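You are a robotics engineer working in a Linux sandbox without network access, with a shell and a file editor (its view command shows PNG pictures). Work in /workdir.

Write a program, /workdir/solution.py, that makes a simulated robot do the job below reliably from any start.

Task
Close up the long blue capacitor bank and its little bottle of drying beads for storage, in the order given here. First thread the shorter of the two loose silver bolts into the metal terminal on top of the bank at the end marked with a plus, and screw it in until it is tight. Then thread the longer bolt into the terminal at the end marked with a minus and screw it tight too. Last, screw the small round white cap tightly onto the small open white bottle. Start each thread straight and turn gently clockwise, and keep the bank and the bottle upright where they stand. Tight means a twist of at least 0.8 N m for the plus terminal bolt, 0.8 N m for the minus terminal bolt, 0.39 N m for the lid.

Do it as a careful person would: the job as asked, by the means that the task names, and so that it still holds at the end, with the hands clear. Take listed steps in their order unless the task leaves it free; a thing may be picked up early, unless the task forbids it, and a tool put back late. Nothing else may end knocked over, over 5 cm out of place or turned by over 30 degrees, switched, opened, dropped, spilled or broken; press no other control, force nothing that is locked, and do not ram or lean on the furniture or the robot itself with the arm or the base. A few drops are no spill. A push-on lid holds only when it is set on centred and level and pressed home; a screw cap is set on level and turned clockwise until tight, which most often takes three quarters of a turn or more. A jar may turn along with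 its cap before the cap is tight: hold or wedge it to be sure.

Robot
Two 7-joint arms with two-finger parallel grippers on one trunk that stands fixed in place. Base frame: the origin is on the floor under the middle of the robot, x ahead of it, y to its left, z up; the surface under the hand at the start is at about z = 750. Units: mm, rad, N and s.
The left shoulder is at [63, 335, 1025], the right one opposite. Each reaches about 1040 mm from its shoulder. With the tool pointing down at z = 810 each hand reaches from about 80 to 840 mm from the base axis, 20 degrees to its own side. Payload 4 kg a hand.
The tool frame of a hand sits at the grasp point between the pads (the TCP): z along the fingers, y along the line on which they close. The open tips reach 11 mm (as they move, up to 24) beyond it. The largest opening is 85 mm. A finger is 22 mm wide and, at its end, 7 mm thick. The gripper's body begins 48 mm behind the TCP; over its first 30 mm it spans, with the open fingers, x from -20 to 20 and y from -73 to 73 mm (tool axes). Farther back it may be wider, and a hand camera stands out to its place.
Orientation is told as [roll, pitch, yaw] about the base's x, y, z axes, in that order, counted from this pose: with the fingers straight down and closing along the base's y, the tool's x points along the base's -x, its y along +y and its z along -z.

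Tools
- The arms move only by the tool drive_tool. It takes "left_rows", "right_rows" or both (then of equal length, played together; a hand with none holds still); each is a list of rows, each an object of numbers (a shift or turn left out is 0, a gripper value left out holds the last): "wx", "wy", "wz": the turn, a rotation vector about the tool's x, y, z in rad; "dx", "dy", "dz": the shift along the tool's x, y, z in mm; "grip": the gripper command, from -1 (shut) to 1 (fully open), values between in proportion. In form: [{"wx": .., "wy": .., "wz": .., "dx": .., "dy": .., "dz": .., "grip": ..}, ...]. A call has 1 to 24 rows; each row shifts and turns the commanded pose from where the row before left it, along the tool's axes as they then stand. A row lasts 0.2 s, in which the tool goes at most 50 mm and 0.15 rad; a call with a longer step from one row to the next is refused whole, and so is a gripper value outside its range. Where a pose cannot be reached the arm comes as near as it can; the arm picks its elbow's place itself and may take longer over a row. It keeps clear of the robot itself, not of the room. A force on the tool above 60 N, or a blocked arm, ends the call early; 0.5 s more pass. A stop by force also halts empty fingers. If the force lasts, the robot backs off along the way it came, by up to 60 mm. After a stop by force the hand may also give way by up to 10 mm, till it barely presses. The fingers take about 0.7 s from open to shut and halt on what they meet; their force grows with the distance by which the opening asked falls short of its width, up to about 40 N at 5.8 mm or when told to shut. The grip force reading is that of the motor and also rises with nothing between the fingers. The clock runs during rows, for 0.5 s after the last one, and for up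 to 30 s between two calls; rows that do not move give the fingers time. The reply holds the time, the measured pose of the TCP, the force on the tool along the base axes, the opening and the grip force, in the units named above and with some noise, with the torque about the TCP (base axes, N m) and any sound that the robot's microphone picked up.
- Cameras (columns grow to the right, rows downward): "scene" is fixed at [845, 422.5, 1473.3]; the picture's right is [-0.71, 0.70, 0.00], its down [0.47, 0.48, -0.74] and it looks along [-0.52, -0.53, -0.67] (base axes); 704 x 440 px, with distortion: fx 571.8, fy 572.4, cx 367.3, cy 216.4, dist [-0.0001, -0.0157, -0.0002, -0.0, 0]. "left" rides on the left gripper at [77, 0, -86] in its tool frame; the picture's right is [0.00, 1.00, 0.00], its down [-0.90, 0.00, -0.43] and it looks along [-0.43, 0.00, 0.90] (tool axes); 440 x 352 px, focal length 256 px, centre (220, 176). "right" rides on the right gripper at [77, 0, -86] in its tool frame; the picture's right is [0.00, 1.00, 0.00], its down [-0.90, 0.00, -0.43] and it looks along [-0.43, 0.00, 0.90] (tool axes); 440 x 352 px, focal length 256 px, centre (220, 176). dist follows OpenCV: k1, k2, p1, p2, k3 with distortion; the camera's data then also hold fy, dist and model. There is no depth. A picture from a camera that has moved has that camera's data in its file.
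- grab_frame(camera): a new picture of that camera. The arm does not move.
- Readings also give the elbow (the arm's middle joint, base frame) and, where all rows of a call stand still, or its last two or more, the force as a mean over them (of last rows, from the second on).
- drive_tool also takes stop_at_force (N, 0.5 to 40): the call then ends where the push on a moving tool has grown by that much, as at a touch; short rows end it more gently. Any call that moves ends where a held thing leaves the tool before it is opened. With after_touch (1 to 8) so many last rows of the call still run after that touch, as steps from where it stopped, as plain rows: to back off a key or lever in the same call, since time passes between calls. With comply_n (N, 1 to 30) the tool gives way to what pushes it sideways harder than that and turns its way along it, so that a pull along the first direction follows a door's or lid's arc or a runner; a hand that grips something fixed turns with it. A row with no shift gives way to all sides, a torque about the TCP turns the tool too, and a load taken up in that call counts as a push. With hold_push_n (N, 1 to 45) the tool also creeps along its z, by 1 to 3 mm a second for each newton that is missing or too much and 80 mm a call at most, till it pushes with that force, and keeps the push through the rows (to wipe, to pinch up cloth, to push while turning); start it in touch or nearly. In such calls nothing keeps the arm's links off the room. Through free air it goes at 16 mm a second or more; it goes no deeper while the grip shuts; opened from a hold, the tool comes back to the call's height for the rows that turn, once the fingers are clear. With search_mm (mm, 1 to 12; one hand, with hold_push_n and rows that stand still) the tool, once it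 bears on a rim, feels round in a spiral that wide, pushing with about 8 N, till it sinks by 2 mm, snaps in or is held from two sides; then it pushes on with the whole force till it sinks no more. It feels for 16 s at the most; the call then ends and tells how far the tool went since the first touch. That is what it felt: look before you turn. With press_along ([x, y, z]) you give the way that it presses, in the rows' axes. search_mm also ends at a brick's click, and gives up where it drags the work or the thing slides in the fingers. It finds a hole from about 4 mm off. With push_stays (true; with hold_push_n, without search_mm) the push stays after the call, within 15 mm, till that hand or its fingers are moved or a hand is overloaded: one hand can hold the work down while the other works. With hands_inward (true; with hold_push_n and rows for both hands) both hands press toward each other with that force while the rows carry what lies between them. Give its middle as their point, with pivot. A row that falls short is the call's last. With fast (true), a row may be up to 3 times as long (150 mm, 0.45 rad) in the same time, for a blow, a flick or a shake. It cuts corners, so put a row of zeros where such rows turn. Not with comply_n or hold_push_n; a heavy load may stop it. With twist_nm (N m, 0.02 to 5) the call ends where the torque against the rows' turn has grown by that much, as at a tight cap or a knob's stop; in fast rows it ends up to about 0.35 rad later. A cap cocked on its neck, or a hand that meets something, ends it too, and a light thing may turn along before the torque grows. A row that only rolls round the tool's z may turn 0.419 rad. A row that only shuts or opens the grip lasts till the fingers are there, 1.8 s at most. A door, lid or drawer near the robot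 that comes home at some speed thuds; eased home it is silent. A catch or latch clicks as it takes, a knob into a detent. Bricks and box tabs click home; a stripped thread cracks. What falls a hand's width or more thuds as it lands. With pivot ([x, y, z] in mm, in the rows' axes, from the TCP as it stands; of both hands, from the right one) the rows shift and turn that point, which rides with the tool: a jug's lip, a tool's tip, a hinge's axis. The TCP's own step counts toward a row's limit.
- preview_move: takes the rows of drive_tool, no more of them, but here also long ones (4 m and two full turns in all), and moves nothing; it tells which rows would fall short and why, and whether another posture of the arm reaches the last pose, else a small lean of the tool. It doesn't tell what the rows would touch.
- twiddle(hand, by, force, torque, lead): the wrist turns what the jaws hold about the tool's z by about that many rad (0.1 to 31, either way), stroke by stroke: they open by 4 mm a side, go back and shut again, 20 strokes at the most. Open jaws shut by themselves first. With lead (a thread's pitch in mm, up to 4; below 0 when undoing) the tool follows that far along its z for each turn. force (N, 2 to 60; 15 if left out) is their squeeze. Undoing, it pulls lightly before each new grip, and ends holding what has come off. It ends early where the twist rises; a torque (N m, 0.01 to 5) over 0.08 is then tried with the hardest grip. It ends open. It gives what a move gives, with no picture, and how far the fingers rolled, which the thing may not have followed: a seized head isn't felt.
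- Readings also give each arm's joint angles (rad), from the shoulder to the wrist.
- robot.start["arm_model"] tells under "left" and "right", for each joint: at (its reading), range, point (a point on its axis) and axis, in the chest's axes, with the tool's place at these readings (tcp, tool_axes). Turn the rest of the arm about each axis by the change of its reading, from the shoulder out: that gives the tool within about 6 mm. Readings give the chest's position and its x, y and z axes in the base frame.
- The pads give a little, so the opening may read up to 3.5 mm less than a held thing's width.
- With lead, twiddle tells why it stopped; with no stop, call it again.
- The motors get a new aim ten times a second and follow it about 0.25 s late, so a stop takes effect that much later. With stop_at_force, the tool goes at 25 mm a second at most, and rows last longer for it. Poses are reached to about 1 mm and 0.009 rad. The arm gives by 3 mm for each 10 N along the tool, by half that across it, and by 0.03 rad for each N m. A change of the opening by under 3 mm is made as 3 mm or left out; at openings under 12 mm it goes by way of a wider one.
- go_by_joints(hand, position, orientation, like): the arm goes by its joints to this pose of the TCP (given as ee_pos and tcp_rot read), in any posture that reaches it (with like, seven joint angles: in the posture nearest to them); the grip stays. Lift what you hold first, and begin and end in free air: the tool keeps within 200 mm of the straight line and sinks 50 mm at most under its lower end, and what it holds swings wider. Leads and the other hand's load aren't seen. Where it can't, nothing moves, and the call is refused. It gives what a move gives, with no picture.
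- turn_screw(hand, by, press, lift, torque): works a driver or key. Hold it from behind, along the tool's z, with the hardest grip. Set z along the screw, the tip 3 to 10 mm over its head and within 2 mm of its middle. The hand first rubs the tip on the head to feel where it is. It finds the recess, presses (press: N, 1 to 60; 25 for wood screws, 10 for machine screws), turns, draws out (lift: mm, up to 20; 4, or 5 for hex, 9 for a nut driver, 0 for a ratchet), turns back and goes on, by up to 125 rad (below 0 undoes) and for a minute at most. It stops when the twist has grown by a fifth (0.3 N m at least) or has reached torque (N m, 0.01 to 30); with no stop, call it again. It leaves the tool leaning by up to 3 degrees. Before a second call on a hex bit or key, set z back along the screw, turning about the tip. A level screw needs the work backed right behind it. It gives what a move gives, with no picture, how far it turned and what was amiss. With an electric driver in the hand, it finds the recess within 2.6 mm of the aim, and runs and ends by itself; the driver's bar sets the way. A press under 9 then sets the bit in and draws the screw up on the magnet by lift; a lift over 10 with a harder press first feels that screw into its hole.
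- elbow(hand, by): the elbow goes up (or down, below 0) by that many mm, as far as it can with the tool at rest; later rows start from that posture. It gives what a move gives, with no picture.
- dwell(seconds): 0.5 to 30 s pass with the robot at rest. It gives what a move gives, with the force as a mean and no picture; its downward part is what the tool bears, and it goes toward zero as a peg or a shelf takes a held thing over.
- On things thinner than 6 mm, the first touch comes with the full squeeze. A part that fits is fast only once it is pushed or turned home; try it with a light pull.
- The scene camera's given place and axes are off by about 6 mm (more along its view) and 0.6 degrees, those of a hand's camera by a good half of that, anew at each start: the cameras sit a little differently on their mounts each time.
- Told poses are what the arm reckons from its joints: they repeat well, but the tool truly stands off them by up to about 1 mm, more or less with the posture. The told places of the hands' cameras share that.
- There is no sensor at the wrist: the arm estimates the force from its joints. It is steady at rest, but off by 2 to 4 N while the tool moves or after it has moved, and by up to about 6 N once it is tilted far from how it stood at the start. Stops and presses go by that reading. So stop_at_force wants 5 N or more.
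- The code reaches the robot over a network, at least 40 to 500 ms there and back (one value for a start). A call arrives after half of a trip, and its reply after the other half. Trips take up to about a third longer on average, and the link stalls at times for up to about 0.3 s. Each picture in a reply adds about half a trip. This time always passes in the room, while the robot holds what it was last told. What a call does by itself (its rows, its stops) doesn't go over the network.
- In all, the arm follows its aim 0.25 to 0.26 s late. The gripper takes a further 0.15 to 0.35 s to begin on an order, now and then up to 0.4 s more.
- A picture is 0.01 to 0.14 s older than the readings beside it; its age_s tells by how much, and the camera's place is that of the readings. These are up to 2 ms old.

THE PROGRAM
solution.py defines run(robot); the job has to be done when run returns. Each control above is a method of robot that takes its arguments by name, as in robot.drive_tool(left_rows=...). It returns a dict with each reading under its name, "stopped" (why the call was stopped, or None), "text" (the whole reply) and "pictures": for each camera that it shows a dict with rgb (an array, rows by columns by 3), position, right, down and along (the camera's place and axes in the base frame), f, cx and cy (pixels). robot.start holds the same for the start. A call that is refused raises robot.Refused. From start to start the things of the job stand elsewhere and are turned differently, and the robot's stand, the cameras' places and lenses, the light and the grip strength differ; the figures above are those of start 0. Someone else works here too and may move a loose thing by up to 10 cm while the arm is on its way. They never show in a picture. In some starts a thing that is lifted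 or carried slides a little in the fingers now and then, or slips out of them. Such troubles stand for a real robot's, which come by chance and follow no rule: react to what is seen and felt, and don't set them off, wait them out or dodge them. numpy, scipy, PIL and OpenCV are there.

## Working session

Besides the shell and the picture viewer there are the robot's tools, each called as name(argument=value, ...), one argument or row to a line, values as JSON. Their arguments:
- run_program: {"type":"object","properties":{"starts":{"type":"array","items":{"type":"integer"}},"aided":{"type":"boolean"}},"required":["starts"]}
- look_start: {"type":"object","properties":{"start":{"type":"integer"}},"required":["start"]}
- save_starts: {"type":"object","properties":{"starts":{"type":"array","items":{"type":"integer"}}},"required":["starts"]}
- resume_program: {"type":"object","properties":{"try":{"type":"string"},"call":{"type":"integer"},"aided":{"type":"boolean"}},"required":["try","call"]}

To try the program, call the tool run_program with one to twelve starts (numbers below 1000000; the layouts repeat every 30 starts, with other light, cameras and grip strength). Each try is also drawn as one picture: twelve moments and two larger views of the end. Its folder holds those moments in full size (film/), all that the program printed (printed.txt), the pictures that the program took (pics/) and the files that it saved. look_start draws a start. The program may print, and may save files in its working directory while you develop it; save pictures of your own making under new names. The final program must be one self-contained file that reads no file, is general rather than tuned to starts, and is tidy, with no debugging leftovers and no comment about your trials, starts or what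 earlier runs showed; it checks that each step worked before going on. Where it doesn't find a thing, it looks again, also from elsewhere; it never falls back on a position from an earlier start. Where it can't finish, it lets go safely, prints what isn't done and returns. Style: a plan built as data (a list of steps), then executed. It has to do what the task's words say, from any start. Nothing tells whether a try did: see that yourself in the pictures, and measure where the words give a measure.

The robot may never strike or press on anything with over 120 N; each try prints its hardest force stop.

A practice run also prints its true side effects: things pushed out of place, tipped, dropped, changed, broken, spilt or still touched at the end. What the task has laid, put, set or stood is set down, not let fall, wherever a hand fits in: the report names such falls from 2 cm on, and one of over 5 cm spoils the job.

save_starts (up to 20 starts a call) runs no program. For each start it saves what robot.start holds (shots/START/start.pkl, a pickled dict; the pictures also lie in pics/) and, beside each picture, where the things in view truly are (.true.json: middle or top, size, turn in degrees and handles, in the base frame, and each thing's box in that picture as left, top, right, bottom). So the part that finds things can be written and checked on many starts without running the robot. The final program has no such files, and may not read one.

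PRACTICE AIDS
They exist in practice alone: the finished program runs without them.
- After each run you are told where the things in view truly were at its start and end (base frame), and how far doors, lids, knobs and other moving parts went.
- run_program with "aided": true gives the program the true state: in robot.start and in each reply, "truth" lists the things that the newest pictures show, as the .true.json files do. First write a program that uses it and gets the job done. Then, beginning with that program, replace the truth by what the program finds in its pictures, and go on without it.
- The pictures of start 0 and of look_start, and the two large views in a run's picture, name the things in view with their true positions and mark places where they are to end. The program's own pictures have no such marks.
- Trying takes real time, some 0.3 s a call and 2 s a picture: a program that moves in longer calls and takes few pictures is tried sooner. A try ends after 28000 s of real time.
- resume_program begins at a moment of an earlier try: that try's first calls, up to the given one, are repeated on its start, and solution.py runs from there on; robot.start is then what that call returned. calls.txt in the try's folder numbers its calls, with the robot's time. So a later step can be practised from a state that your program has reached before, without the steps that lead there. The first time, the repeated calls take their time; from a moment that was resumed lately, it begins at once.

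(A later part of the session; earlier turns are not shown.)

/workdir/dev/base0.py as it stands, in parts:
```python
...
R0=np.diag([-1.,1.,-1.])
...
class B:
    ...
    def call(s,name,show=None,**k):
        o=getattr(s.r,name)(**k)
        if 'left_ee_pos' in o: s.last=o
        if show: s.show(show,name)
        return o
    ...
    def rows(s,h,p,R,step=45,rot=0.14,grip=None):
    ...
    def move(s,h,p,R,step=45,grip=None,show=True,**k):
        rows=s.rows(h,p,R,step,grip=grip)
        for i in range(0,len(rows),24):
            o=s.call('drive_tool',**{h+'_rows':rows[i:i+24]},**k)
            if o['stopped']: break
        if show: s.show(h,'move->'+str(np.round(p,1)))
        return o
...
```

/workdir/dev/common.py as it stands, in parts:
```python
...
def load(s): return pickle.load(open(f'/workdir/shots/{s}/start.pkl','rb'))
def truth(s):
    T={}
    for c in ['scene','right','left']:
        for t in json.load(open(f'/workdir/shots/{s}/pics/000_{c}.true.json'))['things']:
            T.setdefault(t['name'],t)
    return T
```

```bash
cd /workdir; ls; ls dev runs; cat dev/base0.py; cat dev/kin0.py; cat dev/vis0.py; cat dev/common.py
```

```text
dev
pics
runs
shots
solution.py
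start0
dev:
base0.py
common.py
e1.py
e10.py
e11.py
e12.py
e2.py
e3.py
e4.py
e5.py
e6.py
e7.py
e8.py
e9.py
kin0.py
m1.py
mont.py
sc0.png
sc12.png
sc18.png
sc24.png
sc6.png
t.png
vis0.py

runs:
003_start0
004_start0
005_start0
006_start0
007_start0
008_start0
009_start0
010_start0
011_start0
012_start0
013_start0
014_start31
014_start32
014_start33
014_start34
014_start35
014_start36
import numpy as np, cv2, pickle, time
from scipy.spatial.transform import Rotation as Rot
R0=np.diag([-1.,1.,-1.])
def rotz(a): return Rot.from_euler('z',a).as_matrix()
def rv(v): return Rot.from_rotvec(v).as_matrix()
def R_of(rpy): return Rot.from_euler('xyz',rpy).as_matrix()@R0
def rpy_of(R): return Rot.from_matrix(R@R0.T).as_euler('xyz')
class B:
    def __init__(s,robot):
        s.r=robot; s.last=robot.start; s.n=0; s.log=[]
    def pose(s,h): return np.array(s.last[h+'_ee_pos'],float),R_of(s.last[h+'_tcp_rot'])
    def call(s,name,show=None,**k):
        o=getattr(s.r,name)(**k)
        if 'left_ee_pos' in o: s.last=o
        if show: s.show(show,name)
        return o
    def show(s,h,tag=''):
        o=s.last
        print(tag,'t',o['t'],h[0],o[h+'_ee_pos'],o[h+'_tcp_rot'],'F',o[h+'_contact_force'],'T',o[h+'_wrist_torque'],'op',o[h+'_opening'],o[h+'_grasp_force'],'q7',o[h+'_joint angles'][6],'stop',o['stopped'])
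        extra=[l for l in o['text'].split('\n') if not l.startswith(('left_','right_','chest','t:','left joints allow','right joints allow'))]
        if extra: print('   >>',extra)
    def rows(s,h,p,R,step=45,rot=0.14,grip=None):
        p0,Ra=s.pose(h); w=Rot.from_matrix(Ra.T@R).as_rotvec(); d=np.array(p)-p0
        n=int(max(1,np.ceil(np.linalg.norm(d)/step),np.ceil(np.linalg.norm(w)/rot)))
        out=[]
        for i in range(n):
            Ri=Ra@rv(w*i/n); dl=Ri.T@d/n
            r=dict(dx=dl[0],dy=dl[1],dz=dl[2],wx=w[0]/n,wy=w[1]/n,wz=w[2]/n)
            r={k:float(v) for k,v in r.items()}
            if grip is not None: r['grip']=grip
            out.append(r)
        return out
    def move(s,h,p,R,step=45,grip=None,show=True,**k):
        rows=s.rows(h,p,R,step,grip=grip)
        for i in range(0,len(rows),24):
            o=s.call('drive_tool',**{h+'_rows':rows[i:i+24]},**k)
            if o['stopped']: break
        if show: s.show(h,'move->'+str(np.round(p,1)))
        return o
    def grip(s,h,g):
        return s.call('drive_tool',show=h,**{h+'_rows':[{'grip':g},{},{}]})
    def pic(s,c,tag):
        o=s.r.grab_frame(camera=c); p=o['pictures'][c]
        cv2.imwrite(f'x_{tag}.png',np.asarray(p['rgb'])[...,::-1])
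        s.log.append((tag,c,dict(p),{k:v for k,v in s.last.items() if k not in('pictures',)}))
        pickle.dump(s.log,open('log.pkl','wb'))
        return o

    def tr(s,c,*names):
        o=s.r.grab_frame(camera=c)
        for t in o.get('truth',[]):
            if any(n in t['name'] for n in names): print('      truth',t['name'],t['centre'],t.get('yaw'),t.get('tilt'),t.get('now'))
def skew(a): return np.array([[0,-a[2],a[1]],[a[2],0,-a[0]],[-a[1],a[0],0.]])
class Arm:
    def __init__(s,start,h):
        m=start['arm_model'][h]; c=np.array(start['chest position']); A=np.array(start['chest axes']).T
        s.q0=np.array(m['at']); s.lo,s.hi=np.array(m['range']).T; s.pt=np.array(m['point'])@A.T+c; s.ax=np.array(m['axis'])@A.T
        s.ax/=np.linalg.norm(s.ax,axis=1)[:,None]; s.tcp=A@m['tcp']+c; u,_,vt=np.linalg.svd(A@np.array(m['tool_axes']).T); s.R=u@vt
        s.K=[skew(a) for a in s.ax]; s.K2=[k@k for k in s.K]
    def fk(s,q):
        R=np.eye(3); t=np.zeros(3); P=np.zeros((7,3)); W=np.zeros((7,3))
        for i,d in enumerate(q-s.q0):
            P[i]=R@s.pt[i]+t; W[i]=R@s.ax[i]
            R=R@(np.eye(3)+np.sin(d)*s.K[i]+(1-np.cos(d))*s.K2[i]); t=P[i]-R@s.pt[i]
        return R@s.tcp+t,R@s.R,P,W
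    def ik(s,p,R,q,m=0.15):
        q=np.array(q,float)
        for _ in range(80):
            a,Q,P,W=s.fk(q); e=np.r_[(p-a)/400,cv2.Rodrigues(R@Q.T)[0][:,0]]
            if abs(e).max()<1e-3: return q
            J=np.r_[np.cross(W,a-P).T/400,W.T]; d=J.T@np.linalg.solve(J@J.T+2e-3*np.eye(6),e)
            q=np.clip(q+d*min(1,0.4/abs(d).max()),s.lo+m,s.hi-m)
    def best(s,p,R,n=40):
        rng=np.random.default_rng(0); out=[]
        for i in range(n):
            q=s.ik(np.array(p,float),R,np.clip(s.q0+rng.normal(size=7)*[.7,.5,1,.4,1.5,1,2.5],s.lo,s.hi))
            if q is not None: out.append((np.minimum(q-s.lo,s.hi-q).min()*500+s.fk(q)[2][3,2],q))
        return max(out,key=lambda x:x[0])[1]
def side(az,tilt):
    z=np.array([np.cos(tilt)*np.cos(az),np.cos(tilt)*np.sin(az),-np.sin(tilt)]); x=np.array([np.sin(tilt)*np.cos(az),np.sin(tilt)*np.sin(az),np.cos(tilt)])
    return np.c_[x,np.cross(z,x),z]
import numpy as np, cv2, pickle
from scipy.optimize import least_squares
from scipy.ndimage import map_coordinates
from base0 import *
class V:
    def __init__(s,p):
        s.rgb=np.asarray(p['rgb']); s.p=np.array(p['position'],float); M=np.array([p['right'],p['down'],p['along']],float)
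        u,_,vt=np.linalg.svd(M); s.M=u@vt; s.f=p['f']; s.c=np.array([p['cx'],p['cy']])
    def proj(s,P):
        q=(np.asarray(P)-s.p)@s.M.T; return q[...,:2]/q[...,2:]*s.f+s.c
    def hit(s,uv,z):
        uv=np.asarray(uv,float); d=np.concatenate([(uv-s.c)/s.f,np.ones(uv.shape[:-1]+(1,))],-1)@s.M
        return s.p+d*((z-s.p[2])/d[...,2:])
    def sample(s,P):
        uv=s.proj(P).astype(np.float32); return cv2.remap(s.rgb.astype(np.float32),uv[...,0],uv[...,1],cv2.INTER_CUBIC,borderMode=cv2.BORDER_REPLICATE)
    def rect(s,c,half,res):
        g=np.arange(-half,half+res/2,res); X,Y=np.meshgrid(g+c[0],g+c[1]); return s.sample(np.dstack([X,Y,X*0+c[2]]))
def ring(v,c,r,half,res=0.25):
    H=half+r+2; im=np.sqrt(np.maximum(v.rect(c,H,res),0)+5); im=cv2.GaussianBlur(im,(0,0),1.0)
    gy,gx=np.gradient(im,axis=(0,1)); n=int(half/res); m=int(round(H/res)); S=0
    for t in np.arange(64)*np.pi/32:
        i,j=m+int(round(r*np.sin(t)/res)),m+int(round(r*np.cos(t)/res))
        sl=np.s_[i-n:i+n+1,j-n:j+n+1]
        g=np.linalg.norm(gx[sl]*np.cos(t)+gy[sl]*np.sin(t),axis=-1); S=S+g/(g+0.25)
    i,j=np.unravel_index(S.argmax(),S.shape); return np.array([c[0]+(j-n)*res,c[1]+(i-n)*res,c[2]]),S.max()/64
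def edges(v,c,r,w=1.0):
    t=np.arange(90)*np.pi/45; e=np.c_[np.cos(t),np.sin(t),0*t]; s=np.arange(-w,w+.01,0.05)
    I=v.sample(c+e[:,None]*(r+s)[None,:,None]); g=np.linalg.norm(np.gradient(cv2.GaussianBlur(I,(0,1),3),axis=1),axis=-1)
    k=g.argmax(1); ok=(k>1)&(k<len(s)-2); return v.proj(c+e*(r+s[k])[:,None])[ok]
def fit(v,uv,c):
    P=v.hit(uv,c[2])[:,:2]; r=np.linalg.norm(P-c[:2],axis=1).mean()
    o=least_squares(lambda x:np.linalg.norm(P-x[:2],axis=1)-x[2],[c[0],c[1],r],loss='cauchy',f_scale=0.15); return o.x,np.median(abs(o.fun))
import pickle, json, glob, numpy as np, cv2
def load(s): return pickle.load(open(f'/workdir/shots/{s}/start.pkl','rb'))
def truth(s):
    T={}
    for c in ['scene','right','left']:
        for t in json.load(open(f'/workdir/shots/{s}/pics/000_{c}.true.json'))['things']:
            T.setdefault(t['name'],t)
    return T
```

```bash
cd /workdir; for i in 5 7 9 10 11 12; do echo "--- e$i"; cat dev/e$i.py; done; cat dev/m1.py dev/mont.py; cat shots/0/pics/000_scene.true.json | head -c 3500
```

```text
--- e5
def run(robot):
    b=B(robot); h='right'
    R=rotz(np.radians(-58.0))@R0
    p=[608.7,-207.8,955.5]
    b.move(h,[608.7,-207.8,975],b.pose(h)[1],grip=-0.3)
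    n=9; b.call('drive_tool',show=h,right_rows=[{'wz':-(np.radians(-58)+2*np.pi-b.last['right_tcp_rot'][2])/12}]*12)
    b.move(h,[608.7,-207.8,975],R)
    b.move(h,p,R,step=6); b.move(h,p,R,step=6); b.pic(h,'pre'); b.tr(h,'plus terminal bolt','super')
    b.grip(h,-1)
    for i in range(22):
        b.call('drive_tool',show=h,right_rows=[{'wz':0.1}]*2+[{}]*2)
        if i%3==2: b.tr(h,'plus terminal bolt','super')
--- e7
def run(robot):
    b=B(robot); h='right'
    def back(g=0.0):
        b.call('drive_tool',right_rows=[{'grip':g}])
        a=b.last['right_joint angles'][6]; n=max(1,int(np.ceil(abs(1.3-a)/0.4)))
        b.call('drive_tool',right_rows=[{'wz':-(1.3-a)/n}]*n)
    def go(z,yaw=None):
        R=rotz(b.last['right_tcp_rot'][2] if yaw is None else yaw)@R0
        b.move(h,[608.7,-207.8,z],R,step=6,show=False);b.move(h,[608.7,-207.8,z],R,step=6,show=False)
    def peak(tag,z,ths,rate=0.1,ang=0.8,**k):
        print('=====',tag)
        for tw in ths:
            go(z,-1.05); b.call('drive_tool',right_rows=[{'grip':-1},{},{}])
            op=b.last['right_opening']
            o=b.call('drive_tool',right_rows=[{'wz':rate}]*int(min(24,np.ceil(ang/rate))),twist_nm=tw,**k)
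            print('  th',tw,'op',op,'->',o['right_opening'],'yaw',o['right_tcp_rot'][2],'Tz',o['right_wrist_torque'][2],'F',o['right_contact_force'],(o['stopped'] or '-')[:20])
            b.call('drive_tool',right_rows=[{'grip':0.0}])
            if not o['stopped']: break
        b.tr(h,'plus terminal bolt','super')
    peak('hex slow',955.5,(0.45,0.5,0.55,0.6,0.7),0.04)
    peak('hex quick',955.5,(0.5,0.55,0.6,0.7,0.8,0.9),0.4)
    peak('flange',945,(0.1,0.15,0.2,0.25,0.3,0.35,0.4),0.1)
    peak('washer',916,(0.2,0.3,0.4,0.5,0.6,0.8),0.1)
    go(955.5,-1.05)
    b.call('twiddle',show=h,hand=h,by=2.0,lead=1.25,torque=0.9,force=60); b.tr(h,'plus terminal bolt','super')
--- e9
def run(robot):
    b=B(robot); st=dict(robot.start); print('arm_model' in st)
    st=pickle.load(open('/workdir/shots/0/start.pkl','rb')) if 'arm_model' not in st else st
    L=Arm(st,'left'); c=np.array([608.7,-207.8,894.])
    az=np.radians(-25); g=np.radians(15); R=side(az,g); u=np.array([np.cos(az),np.sin(az),0])
    corner=c+u*5+[0,0,-2.8]; p=corner-R@[-11,0,23.5]
    pre=p-u*90+[0,0,25]
    q=L.best(pre,R); print(q,L.fk(q)[2][3])
    yawA=az
    b.move('right',[608.7,-207.8,956],rotz(-1.2)@R0,step=6)
    b.call('go_by_joints',show='left',hand='left',position=list(pre+[0,0,60]),orientation=list(rpy_of(R)),like=list(q))
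    b.move('left',pre,R,grip=0.05); b.pic('left','pre'); b.pic('scene','s0')
    print(robot.preview_move(left_rows=b.rows('left',p,R,10))['text'])
    b.move('left',p+[0,0,6],R,step=10,stop_at_force=10); b.pic('left','near'); b.pic('scene','s1'); b.pic('right','r1')
    b.call('drive_tool',show='left',left_rows=b.rows('left',b.pose('left')[0]-[0,0,12],R,1),stop_at_force=6);b.pic('left','touch')
    b.grip('left',-1); b.pic('left','grip'); b.pic('right','r2')
--- e10
def run(robot):
    b=B(robot); c=np.array([608.7,-207.8,894.])
    b.call('drive_tool',show='right',right_rows=[{'wz':-0.15},{'grip':-1},{},{}])
    def row(h,d):
        p,R=b.pose(h); w=R.T@[0,0,-d]; s=R.T@((rotz(-d)-np.eye(3))@(p-c))
        return dict(zip(['wx','wy','wz','dx','dy','dz'],map(float,[*w,*s])))
    def tz(h): return b.last[h+'_wrist_torque'][2]+np.cross(b.pose(h)[0]-c,b.last[h+'_contact_force'])[2]/1000
    def rep():
        o=robot.grab_frame(camera='left'); T={t['name']:t for t in o['truth']}
        print('Tl %.2f Tr %.2f sum %.2f'%(tz('left'),tz('right'),tz('left')+tz('right')),'yaw',b.last['left_tcp_rot'][2],b.last['right_tcp_rot'][2],'F',b.last['left_contact_force'],b.last['right_contact_force'],'op',b.last['left_opening'],b.last['right_opening'],[(T[n]['yaw'],T[n]['centre']) for n in('plus terminal bolt','supercapacitor bank') if n in T],b.last['stopped'])
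    rep()
    for i in range(18):
        b.call('drive_tool',left_rows=[row('left',0.02)]*2,right_rows=[row('right',0.02)]*2); rep()
    b.call('drive_tool',left_rows=[{'grip':0.05}],right_rows=[{'grip':-0.3}]); rep()
--- e11
def run(robot):
    b=B(robot); h='right'
    def go(z,yaw=None):
        R=rotz(b.last['right_tcp_rot'][2] if yaw is None else yaw)@R0
        b.move(h,[608.7,-207.8,z],R,step=6,show=False);b.move(h,[608.7,-207.8,z],R,step=6,show=False)
    def yaw():
        T={t['name']:t for t in robot.grab_frame(camera='right')['truth']}
        return [T[n]['yaw'] for n in('plus terminal bolt','supercapacitor bank') if n in T]
    b.call('drive_tool',right_rows=[{'grip':0.0}])
    for tw in (0.03,0.06,0.1,0.15,0.2):
        go(975,-1.05); o=b.call('drive_tool',right_rows=[{'wz':0.05}]*12,twist_nm=tw); print('free',tw,(o['stopped'] or '-')[:20])
        if not o['stopped']: break
    go(916,-1.05); b.call('drive_tool',show=h,right_rows=[{'grip':-1},{},{}])
    for i in range(24):
        o=b.call('drive_tool',right_rows=[{'wz':0.015}])
        print('yaw %.1f'%np.degrees(o['right_tcp_rot'][2]),'Tz',o['right_wrist_torque'][2],o['right_contact_force'],o['right_opening'],yaw() if i%2 else '')
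    b.call('drive_tool',show=h,right_rows=[{'grip':0.0}])
    go(916,-1.05)
    b.call('twiddle',show=h,hand=h,by=1.0,torque=0.9,force=60); print(yaw())
--- e12
def run(robot):
    b=B(robot); t0=time.time()
    o=b.call('drive_tool',left_rows=[{'grip':-1},{},{}],right_rows=[{'grip':-1},{},{}])
    print('GRIP',o['left_grasp_force'],o['right_grasp_force'],o['left_opening'],o['right_opening'])
from vis0 import *
L={t:(V(p),o,c) for t,c,p,o in pickle.load(open('../runs/004_start0/log.pkl','rb'))}
obs={}
tiles=[]
for name,tags,c0,r0 in [('term',[f't120_{i}' for i in range(4)]+[f't30_{i}' for i in range(4)],[607,-201,893],12),('washer',[f'b835_{i}' for i in range(4)],[380,-130,759],14),('lid',[f'lid_{i}' for i in range(4)]+[f'lid1000_{i}' for i in range(4)],[370,170,762],15.3),('mouth',[f'bot930_{i}' for i in range(4)],[533,185,814],9.5)]:
    for t in tags:
        v=L[t][0]; best=max((ring(v,np.array(c0,float),r,8)+(r,) for r in r0+np.arange(-1.5,1.6,.5)),key=lambda x:x[1])
        uv=edges(v,best[0],best[2]); x,e=fit(v,uv,best[0]); print(name,t,np.round(x,2),round(e,2),round(best[1],2))
        obs.setdefault(name,[]).append((t,uv))
        tiles.append(np.clip(v.rect([x[0],x[1],c0[2]],24,0.25),0,255).astype(np.uint8))
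cv2.imwrite('t.png',np.vstack([np.hstack(tiles[i:i+8]) for i in (0,8,16)])[...,::-1])
import copy
for names in (['term','washer'],['lid']):
  def res(x):
    out=[x[:3]/3.5*.3,x[3:6]/0.006*.3]
    for k,n in enumerate(names):
        c=x[6+4*k:10+4*k]
        for t,uv in obs[n]:
            v=copy.copy(L[t][0]); R=R_of(L[t][1][L[t][2]+'_tcp_rot']); v.p=v.p+R@x[:3]; v.M=v.M@rv(R@x[3:6]).T
            out.append((np.linalg.norm(v.hit(uv,c[2])[:,:2]-c[:2],axis=1)-c[3])*0.3)
    return np.concatenate(out)
  x0=np.r_[np.zeros(6),[607,-201,893,12,380,-130,759,14] if len(names)==2 else [370,170,762,15.3]]
  o=least_squares(res,x0,loss='soft_l1',f_scale=0.1); print(np.round(o.x,4),np.median(abs(o.fun))/.3)
import sys,cv2,numpy as np
out=sys.argv[1]; n=int(sys.argv[2]); sc=float(sys.argv[3]); ims=[]
for f in sys.argv[4:]:
    im=cv2.imread(f); im=cv2.resize(im,None,fx=sc,fy=sc,interpolation=cv2.INTER_CUBIC)
    if ims: im=cv2.resize(im,ims[0].shape[1::-1])
    cv2.putText(im,f.split('/')[-1],(3,14),0,0.5,(0,255,255),1); ims.append(im)
while len(ims)%n: ims.append(ims[0]*0)
cv2.imwrite(out,np.vstack([np.hstack(ims[i:i+n]) for i in range(0,len(ims),n)]))
{"time_s": 0.0, "things": [{"name": "supercapacitor bank", "centre": [569.0, -50.0, 821.0], "size": [374.0, 62.0, 143.0], "yaw": 104.0, "tilt": 0, "foot_top_z": [750.0, 893.0], "box": [162, 221, 386, 402]}, {"name": "silica gel bottle", "centre": [533.0, 185.0, 782.0], "size": [41.0, 28.0, 64.0], "yaw": 148.0, "tilt": 0, "foot_top_z": [750.0, 814.0], "box": [388, 392, 420, 432]}, {"name": "plus terminal bolt", "centre": [380.0, -130.0, 776.0], "size": [18.0, 18.0, 52.0], "yaw": 90.0, "tilt": 0, "foot_top_z": [750.0, 802.0], "box": [327, 225, 337, 243]}, {"name": "plus terminal nut", "centre": [380.0, -130.0, 765.0], "handles": [[380.0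, -130.0, 765.0]], "moves": "turns", "axis": [0.0, 0.0, 1.0], "pivot": [380.0, -130.0, 758.0], "now": 90.0, "shut_open": [0.0, 7862.0], "box": [329, 239, 337, 247]}, {"name": "plus terminal washer", "centre": [380.0, -130.0, 758.0], "moves": "slides", "axis": [0.0, 0.0, 1.0], "now": -0.2, "shut_open": [0.0, 27.0], "box": [325, 240, 341, 251]}, {"name": "minus terminal bolt", "centre": [380.0, 30.0, 784.0], "size": [18.0, 18.0, 68.0], "yaw": 90.0, "tilt": 0, "foot_top_z": [750.0, 818.0], "box": [394, 267, 405, 293]}, {"name": "minus terminal nut", "centre": [380.0, 30.0, 765.0], "handles": [[380.0, 30.0, 765.0]], "moves": "turns", "axis": [0.0, 0.0, 1.0], "pivot": [380.0, 30.0, 758.0], "now": 90.0, "shut_open": [0.0, 12470.0], "box": [394, 289, 403, 297]}, {"name": "minus terminal washer", "centre": [380.0, 30.0, 758.0], "moves": "slides", "axis": [0.0, 0.0, 1.0], "now": -0.2, "shut_open": [0.0, 43.0], "box": [390, 289, 407, 302]}, {"name": "lid", "centre": [370.0, 170.0, 756.0], "size": [31.0, 31.0, 12.0], "yaw": 90.0, "tilt": 0, "foot_top_z": [750.0, 762.0], "box": [459, 334, 481, 355]}]}
```

View /workdir/start0/pics/000_scene.png

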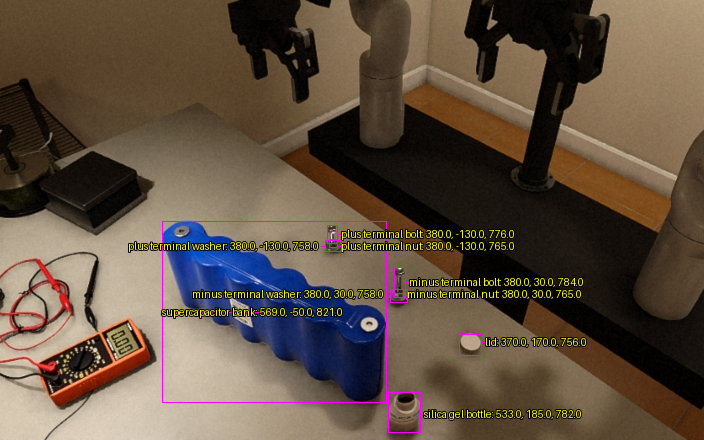

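```bash
cd /workdir; ls runs/004_start0 runs/011_start0; python dev/mont.py dev/t.png 4 1 shots/0/pics/000_left.png shots/0/pics/000_right.png runs/004_start0/x_t120_0.png runs/004_start0/x_t30_0.png runs/004_start0/x_b835_0.png runs/004_start0/x_lid_0.png runs/004_start0/x_bot930_0.png runs/011_start0/x_grip.png
```

```text
runs/004_start0:
calls.txt
film
film.png
log.pkl
pics
printed.txt
solution.py
x_b835_0.png
x_b835_1.png
x_b835_2.png
x_b835_3.png
x_b990.png
x_bot1000.png
x_bot930_0.png
x_bot930_1.png
x_bot930_2.png
x_bot930_3.png
x_bot930s.png
x_botside.png
x_lid1000_0.png
x_lid1000_1.png
x_lid1000_2.png
x_lid1000_3.png
x_lid_0.png
x_lid_1.png
x_lid_2.png
x_lid_3.png
x_t120_0.png
x_t120_1.png
x_t120_2.png
x_t120_3.png
x_t30_0.png
x_t30_1.png
x_t30_2.png
x_t30_3.png

runs/011_start0:
calls.txt
film
film.png
log.pkl
pics
printed.txt
solution.py
x_grip.png
x_near.png
x_pre.png
x_r1.png
x_r2.png
x_s0.png
x_s1.png
x_touch.png
```

View /workdir/dev/t.png

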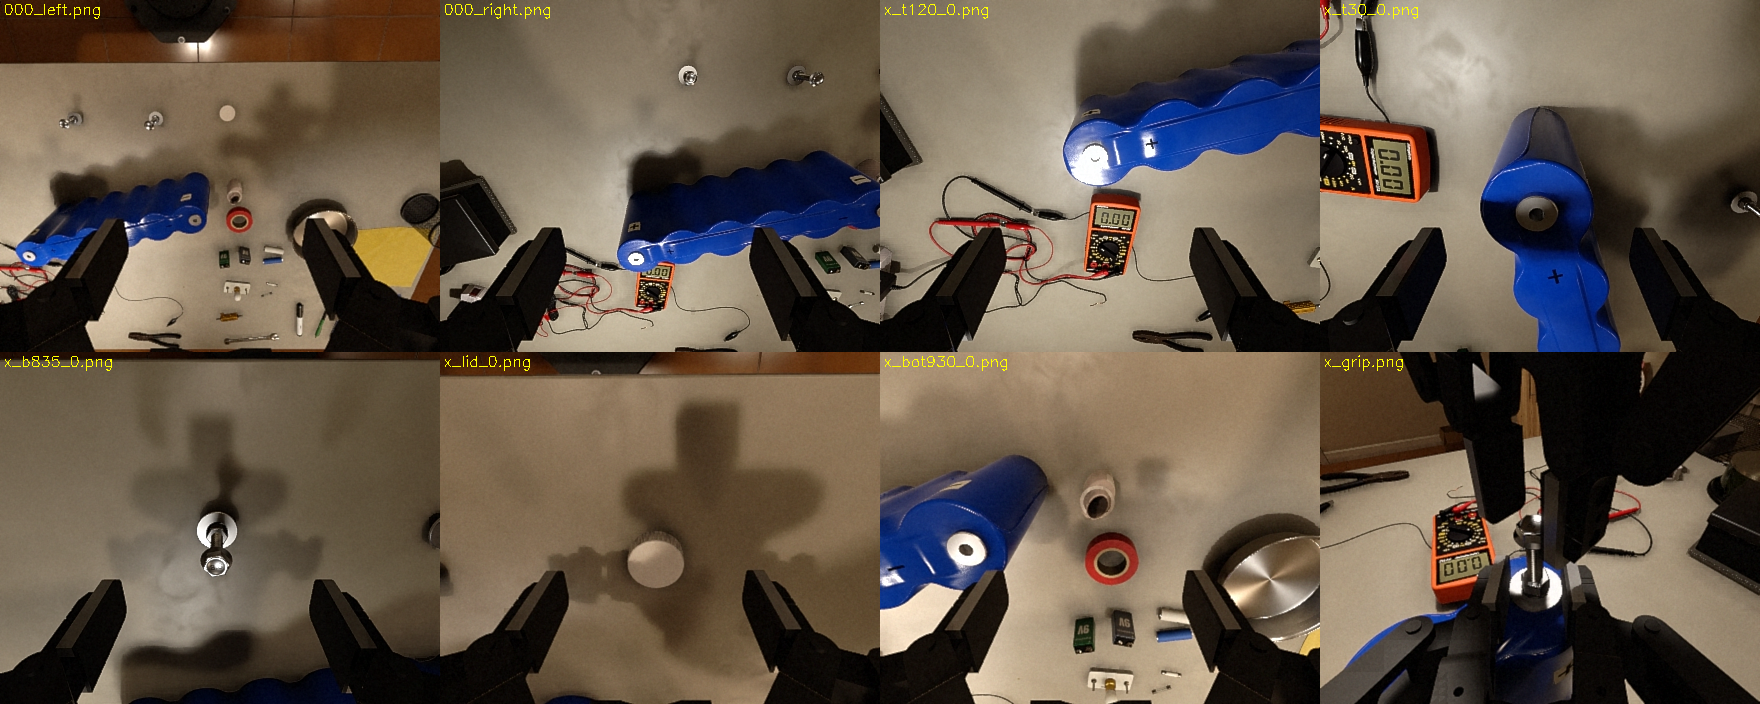

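```bash
cd /workdir; python - <<'E'
import sys; sys.path.insert(0,'dev')
from common import *
for s in range(30):
    T=truth(s); d=load(s)
    f=lambda n:(np.round(T[n]['centre'][:2]).astype(int).tolist()) if n in T else None
    b=T.get('supercapacitor bank')
    if b:
        u=np.array([np.cos(np.radians(b['yaw'])),np.sin(np.radians(b['yaw']))]); c=np.array(b['centre'][:2]); P=(c-158*u).round().astype(int).tolist(); M=(c+158*u).round().astype(int).tolist()
    print(s,'+',P,'-',M,'S',f('plus terminal bolt'),'L',f('minus terminal bolt'),'cap',f('lid'),'bot',f('silica gel bottle'),T['silica gel bottle']['yaw'] if 'silica gel bottle' in T else '', 'hands',np.round(d['left_ee_pos']).astype(int).tolist(),np.round(d['right_ee_pos']).astype(int).tolist())
E
python dev/mont.py dev/t.png 3 0.8 shots/{1,3,7,13,24,27}/pics/000_scene.png
```

```text
0 + [607, -203] - [531, 103] S [380, -130] L [380, 30] cap [370, 170] bot [533, 185] 148.0 hands [343, 154, 1173] [427, -171, 1083]
1 + [465, -210] - [449, 106] S [380, -130] L [380, 30] cap [370, 170] bot [455, 327] 66.0 hands [430, 332, 1118] [368, -82, 1167]
2 + [574, 114] - [498, -192] S [430, -130] L [430, 30] cap [420, 170] bot [547, 227] -113.0 hands [461, 286, 1082] [440, -131, 1084]
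3 + [614, -272] - [690, 34] S [430, -180] L [430, -20] cap [420, 120] bot [504, 385] 168.0 hands [377, 264, 1162] [444, -118, 1106]
4 + [603, 29] - [489, -267] S [380, -180] L [380, -20] cap [370, 120] bot [299, 257] -110.0 hands [476, 262, 1085] [358, -117, 1170]
5 + [512, 29] - [394, -263] S [330, -180] L [330, -20] cap [320, 120] bot [259, 183] -91.0 hands [399, 228, 1128] [361, -106, 1141]
6 + [647, 17] - [533, -279] S [380, -180] L [380, -20] cap [370, 120] bot [373, 249] 65.0 hands [468, 276, 1101] [416, -196, 1165]
7 + [671, -155] - [355, -177] S [380, -230] L [380, -70] cap [370, 70] bot [303, 324] 157.0 hands [477, 261, 1078] [423, -180, 1114]
8 + [575, 57] - [651, -249] S [430, -180] L [430, -20] cap [420, 120] bot [513, 392] 4.0 hands [385, 251, 1113] [367, -83, 1142]
9 + [523, -285] - [507, 31] S [330, -180] L [330, -20] cap [320, 120] bot [489, 160] -80.0 hands [354, 126, 1179] [420, -188, 1077]
10 + [648, -305] - [510, -21] S [430, -180] L [430, -20] cap [420, 120] bot [457, 418] 28.0 hands [387, 248, 1124] [351, -136, 1159]
11 + [699, -276] - [513, -20] S [430, -180] L [430, -20] cap [420, 120] bot [433, 247] -162.0 hands [434, 154, 1123] [441, -131, 1101]
12 + [612, -157] - [444, 111] S [330, -130] L [330, 30] cap [320, 170] bot [464, 424] 163.0 hands [430, 332, 1152] [455, -73, 1125]
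13 + [343, -177] - [659, -183] S [380, -280] L [380, -120] cap [370, 20] bot [306, 13] -57.0 hands [539, 72, 1084] [415, -352, 1130]
14 + [506, -17] - [398, -313] S [330, -230] L [330, -70] cap [320, 70] bot [396, 302] 104.0 hands [350, 139, 1168] [360, -109, 1145]
15 + [509, 27] - [607, -273] S [330, -180] L [330, -20] cap [320, 120] bot [338, 441] -24.0 hands [366, 280, 1159] [448, -102, 1104]
16 + [581, 86] - [597, -230] S None L None cap [370, 170] bot [461, 497] -72.0 hands [370, 273, 1165] [482, -548, 1052]
17 + [572, -37] - [654, -343] S [430, -230] L [430, -70] cap [420, 70] bot [381, 154] 47.0 hands [423, 180, 1097] [416, -197, 1154]
18 + [658, 103] - [570, -201] S [380, -130] L [380, 30] cap [370, 170] bot [371, 342] -150.0 hands [426, 337, 1104] [450, -94, 1105]
19 + [649, 88] - [627, -228] S None L [430, 30] cap [420, 170] bot [502, 380] -71.0 hands [396, 233, 1099] [462, -584, 1051]
20 + [596, 16] - [552, -296] S [430, -180] L [430, -20] cap [420, 120] bot [377, 322] -8.0 hands [416, 196, 1115] [423, -180, 1132]
21 + [614, -230] - [496, 62] S [380, -130] L [380, 30] cap [370, 170] bot [379, 286] -143.0 hands [407, 214, 1106] [433, -154, 1106]
22 + [416, 25] - [388, -289] S [330, -180] L [330, -20] cap [320, 120] bot [399, 238] 130.0 hands [427, 170, 1104] [363, -98, 1148]
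23 + [567, -294] - [533, 20] S [380, -180] L [380, -20] cap [370, 120] bot [400, 419] -19.0 hands [372, 271, 1174] [442, -128, 1135]
24 + [581, -355] - [683, -57] S [430, -230] L [430, -70] cap [420, 70] bot [495, 333] 98.0 hands [402, 221, 1115] [421, -184, 1147]
25 + [480, 6] - [474, -310] S [330, -180] L [330, -20] cap [320, 120] bot [309, 406] -63.0 hands [452, 301, 1112] [372, -58, 1134]
26 + [542, -258] - [482, 52] S [330, -130] L [330, 30] cap [320, 170] bot [348, 341] 140.0 hands [418, 347, 1122] [364, -94, 1179]
27 + [965, 226] - [715, 32] S None L None cap None bot [660, 375] -59.0 hands [369, 275, 1154] [448, -102, 1107]
28 + [625, -273] - [537, 31] S [380, -180] L [380, -20] cap [370, 120] bot [348, 330] 153.0 hands [386, 250, 1118] [448, -103, 1085]
29 + [467, -35] - [539, -343] S [380, -230] L [380, -70] cap [370, 70] bot [306, 142] 15.0 hands [428, 168, 1108] [403, -221, 1171]
```

View /workdir/dev/t.png

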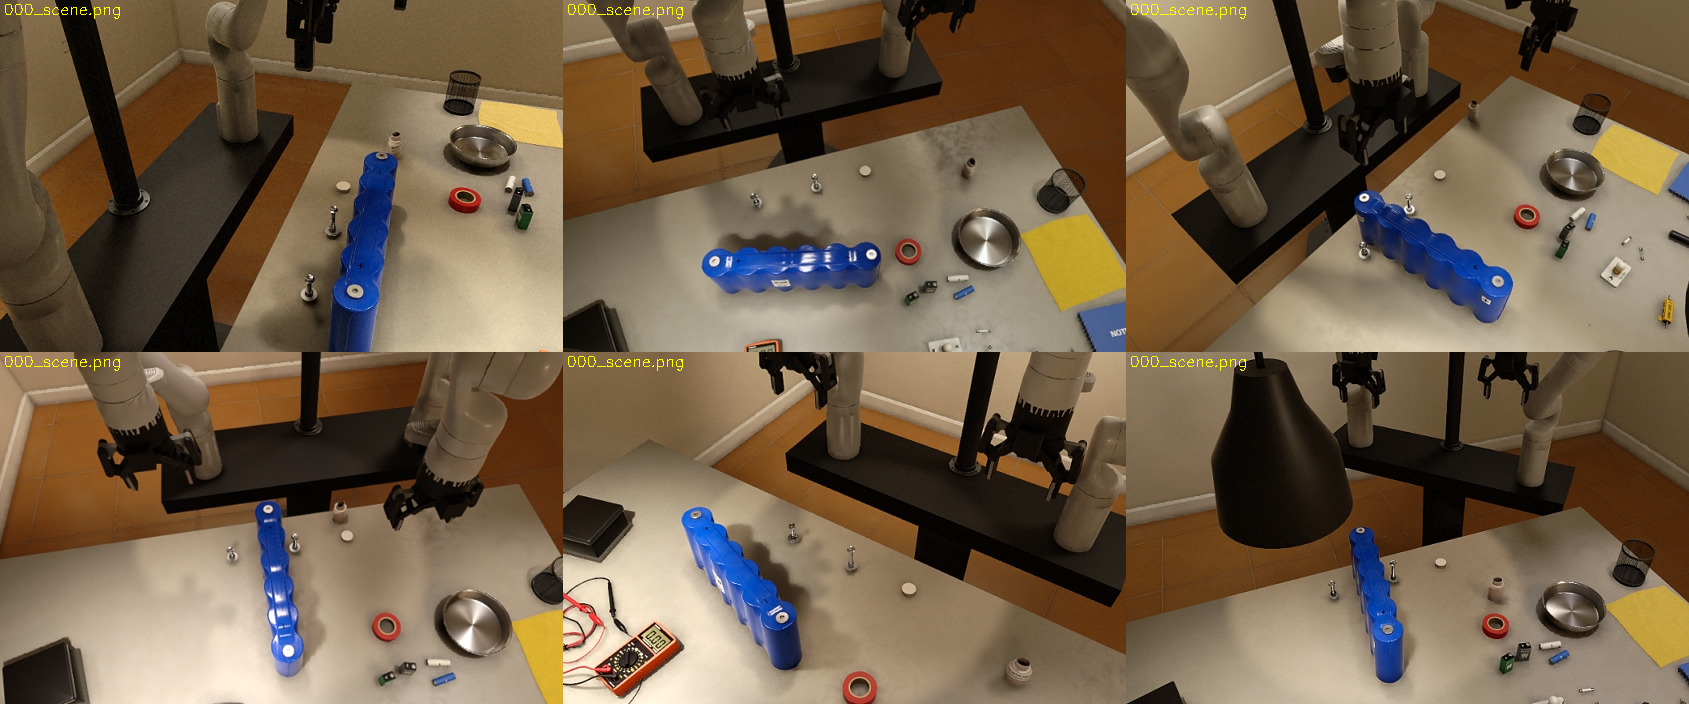

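```bash
cd /workdir; cat > dev/e13.py <<'E'
def run(robot):
    b=B(robot); T={}
    def both(pl,pr):
        a=b.rows('left',pl,R0,45); c=b.rows('right',pr,R0,45); n=max(len(a),len(c))
        b.call('drive_tool',left_rows=a+[{}]*(n-len(a)),right_rows=c+[{}]*(n-len(c)))
    def pic(c,tag):
        o=b.pic(c,tag)
        for t in o['truth']: T[t['name']]=t
    both([380,300,1100],[380,-200,1100]); pic('left','l0'); pic('right','r0')
    both([520,300,1100],[520,-200,1100]); pic('left','l1'); pic('right','r1')
    both([400,330,1100],[400,20,1100]); pic('right','r2')
    pickle.dump(T,open('truth.pkl','wb'))
    out=[]
    for h,o in(('left',[400,-350,1100]),('right',[400,350,1100])):
        b.move('right' if h=='left' else 'left',o,R0,show=False)
        c=np.array(T['lid']['centre'])
        b.move(h,[c[0],c[1],1000],R0,show=False); pic(h,h+'cap1000')
        c=np.array(T['lid']['centre'])
        b.move(h,[c[0],c[1],830],R0,show=False); pic(h,h+'cap830')
        c=np.array(T['lid']['centre'])
        b.move(h,[c[0],c[1],777],R0,step=15,grip=0.1,show=False,stop_at_force=10)
        o=b.call('drive_tool',**{h+'_rows':[{'grip':-1},{},{}]}); out.append((o[h+'_grasp_force'],o[h+'_opening']))
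        b.call('drive_tool',**{h+'_rows':[{'grip':0.1}]})
        b.move(h,[c[0],c[1],1000],R0,show=False)
        o=b.call('drive_tool',**{h+'_rows':[{'grip':-1},{},{}]}); out.append(o[h+'_grasp_force'])
    print('GRIP',out)
E
cat dev/base0.py dev/e13.py > solution.py
```

```text
(no output)
```

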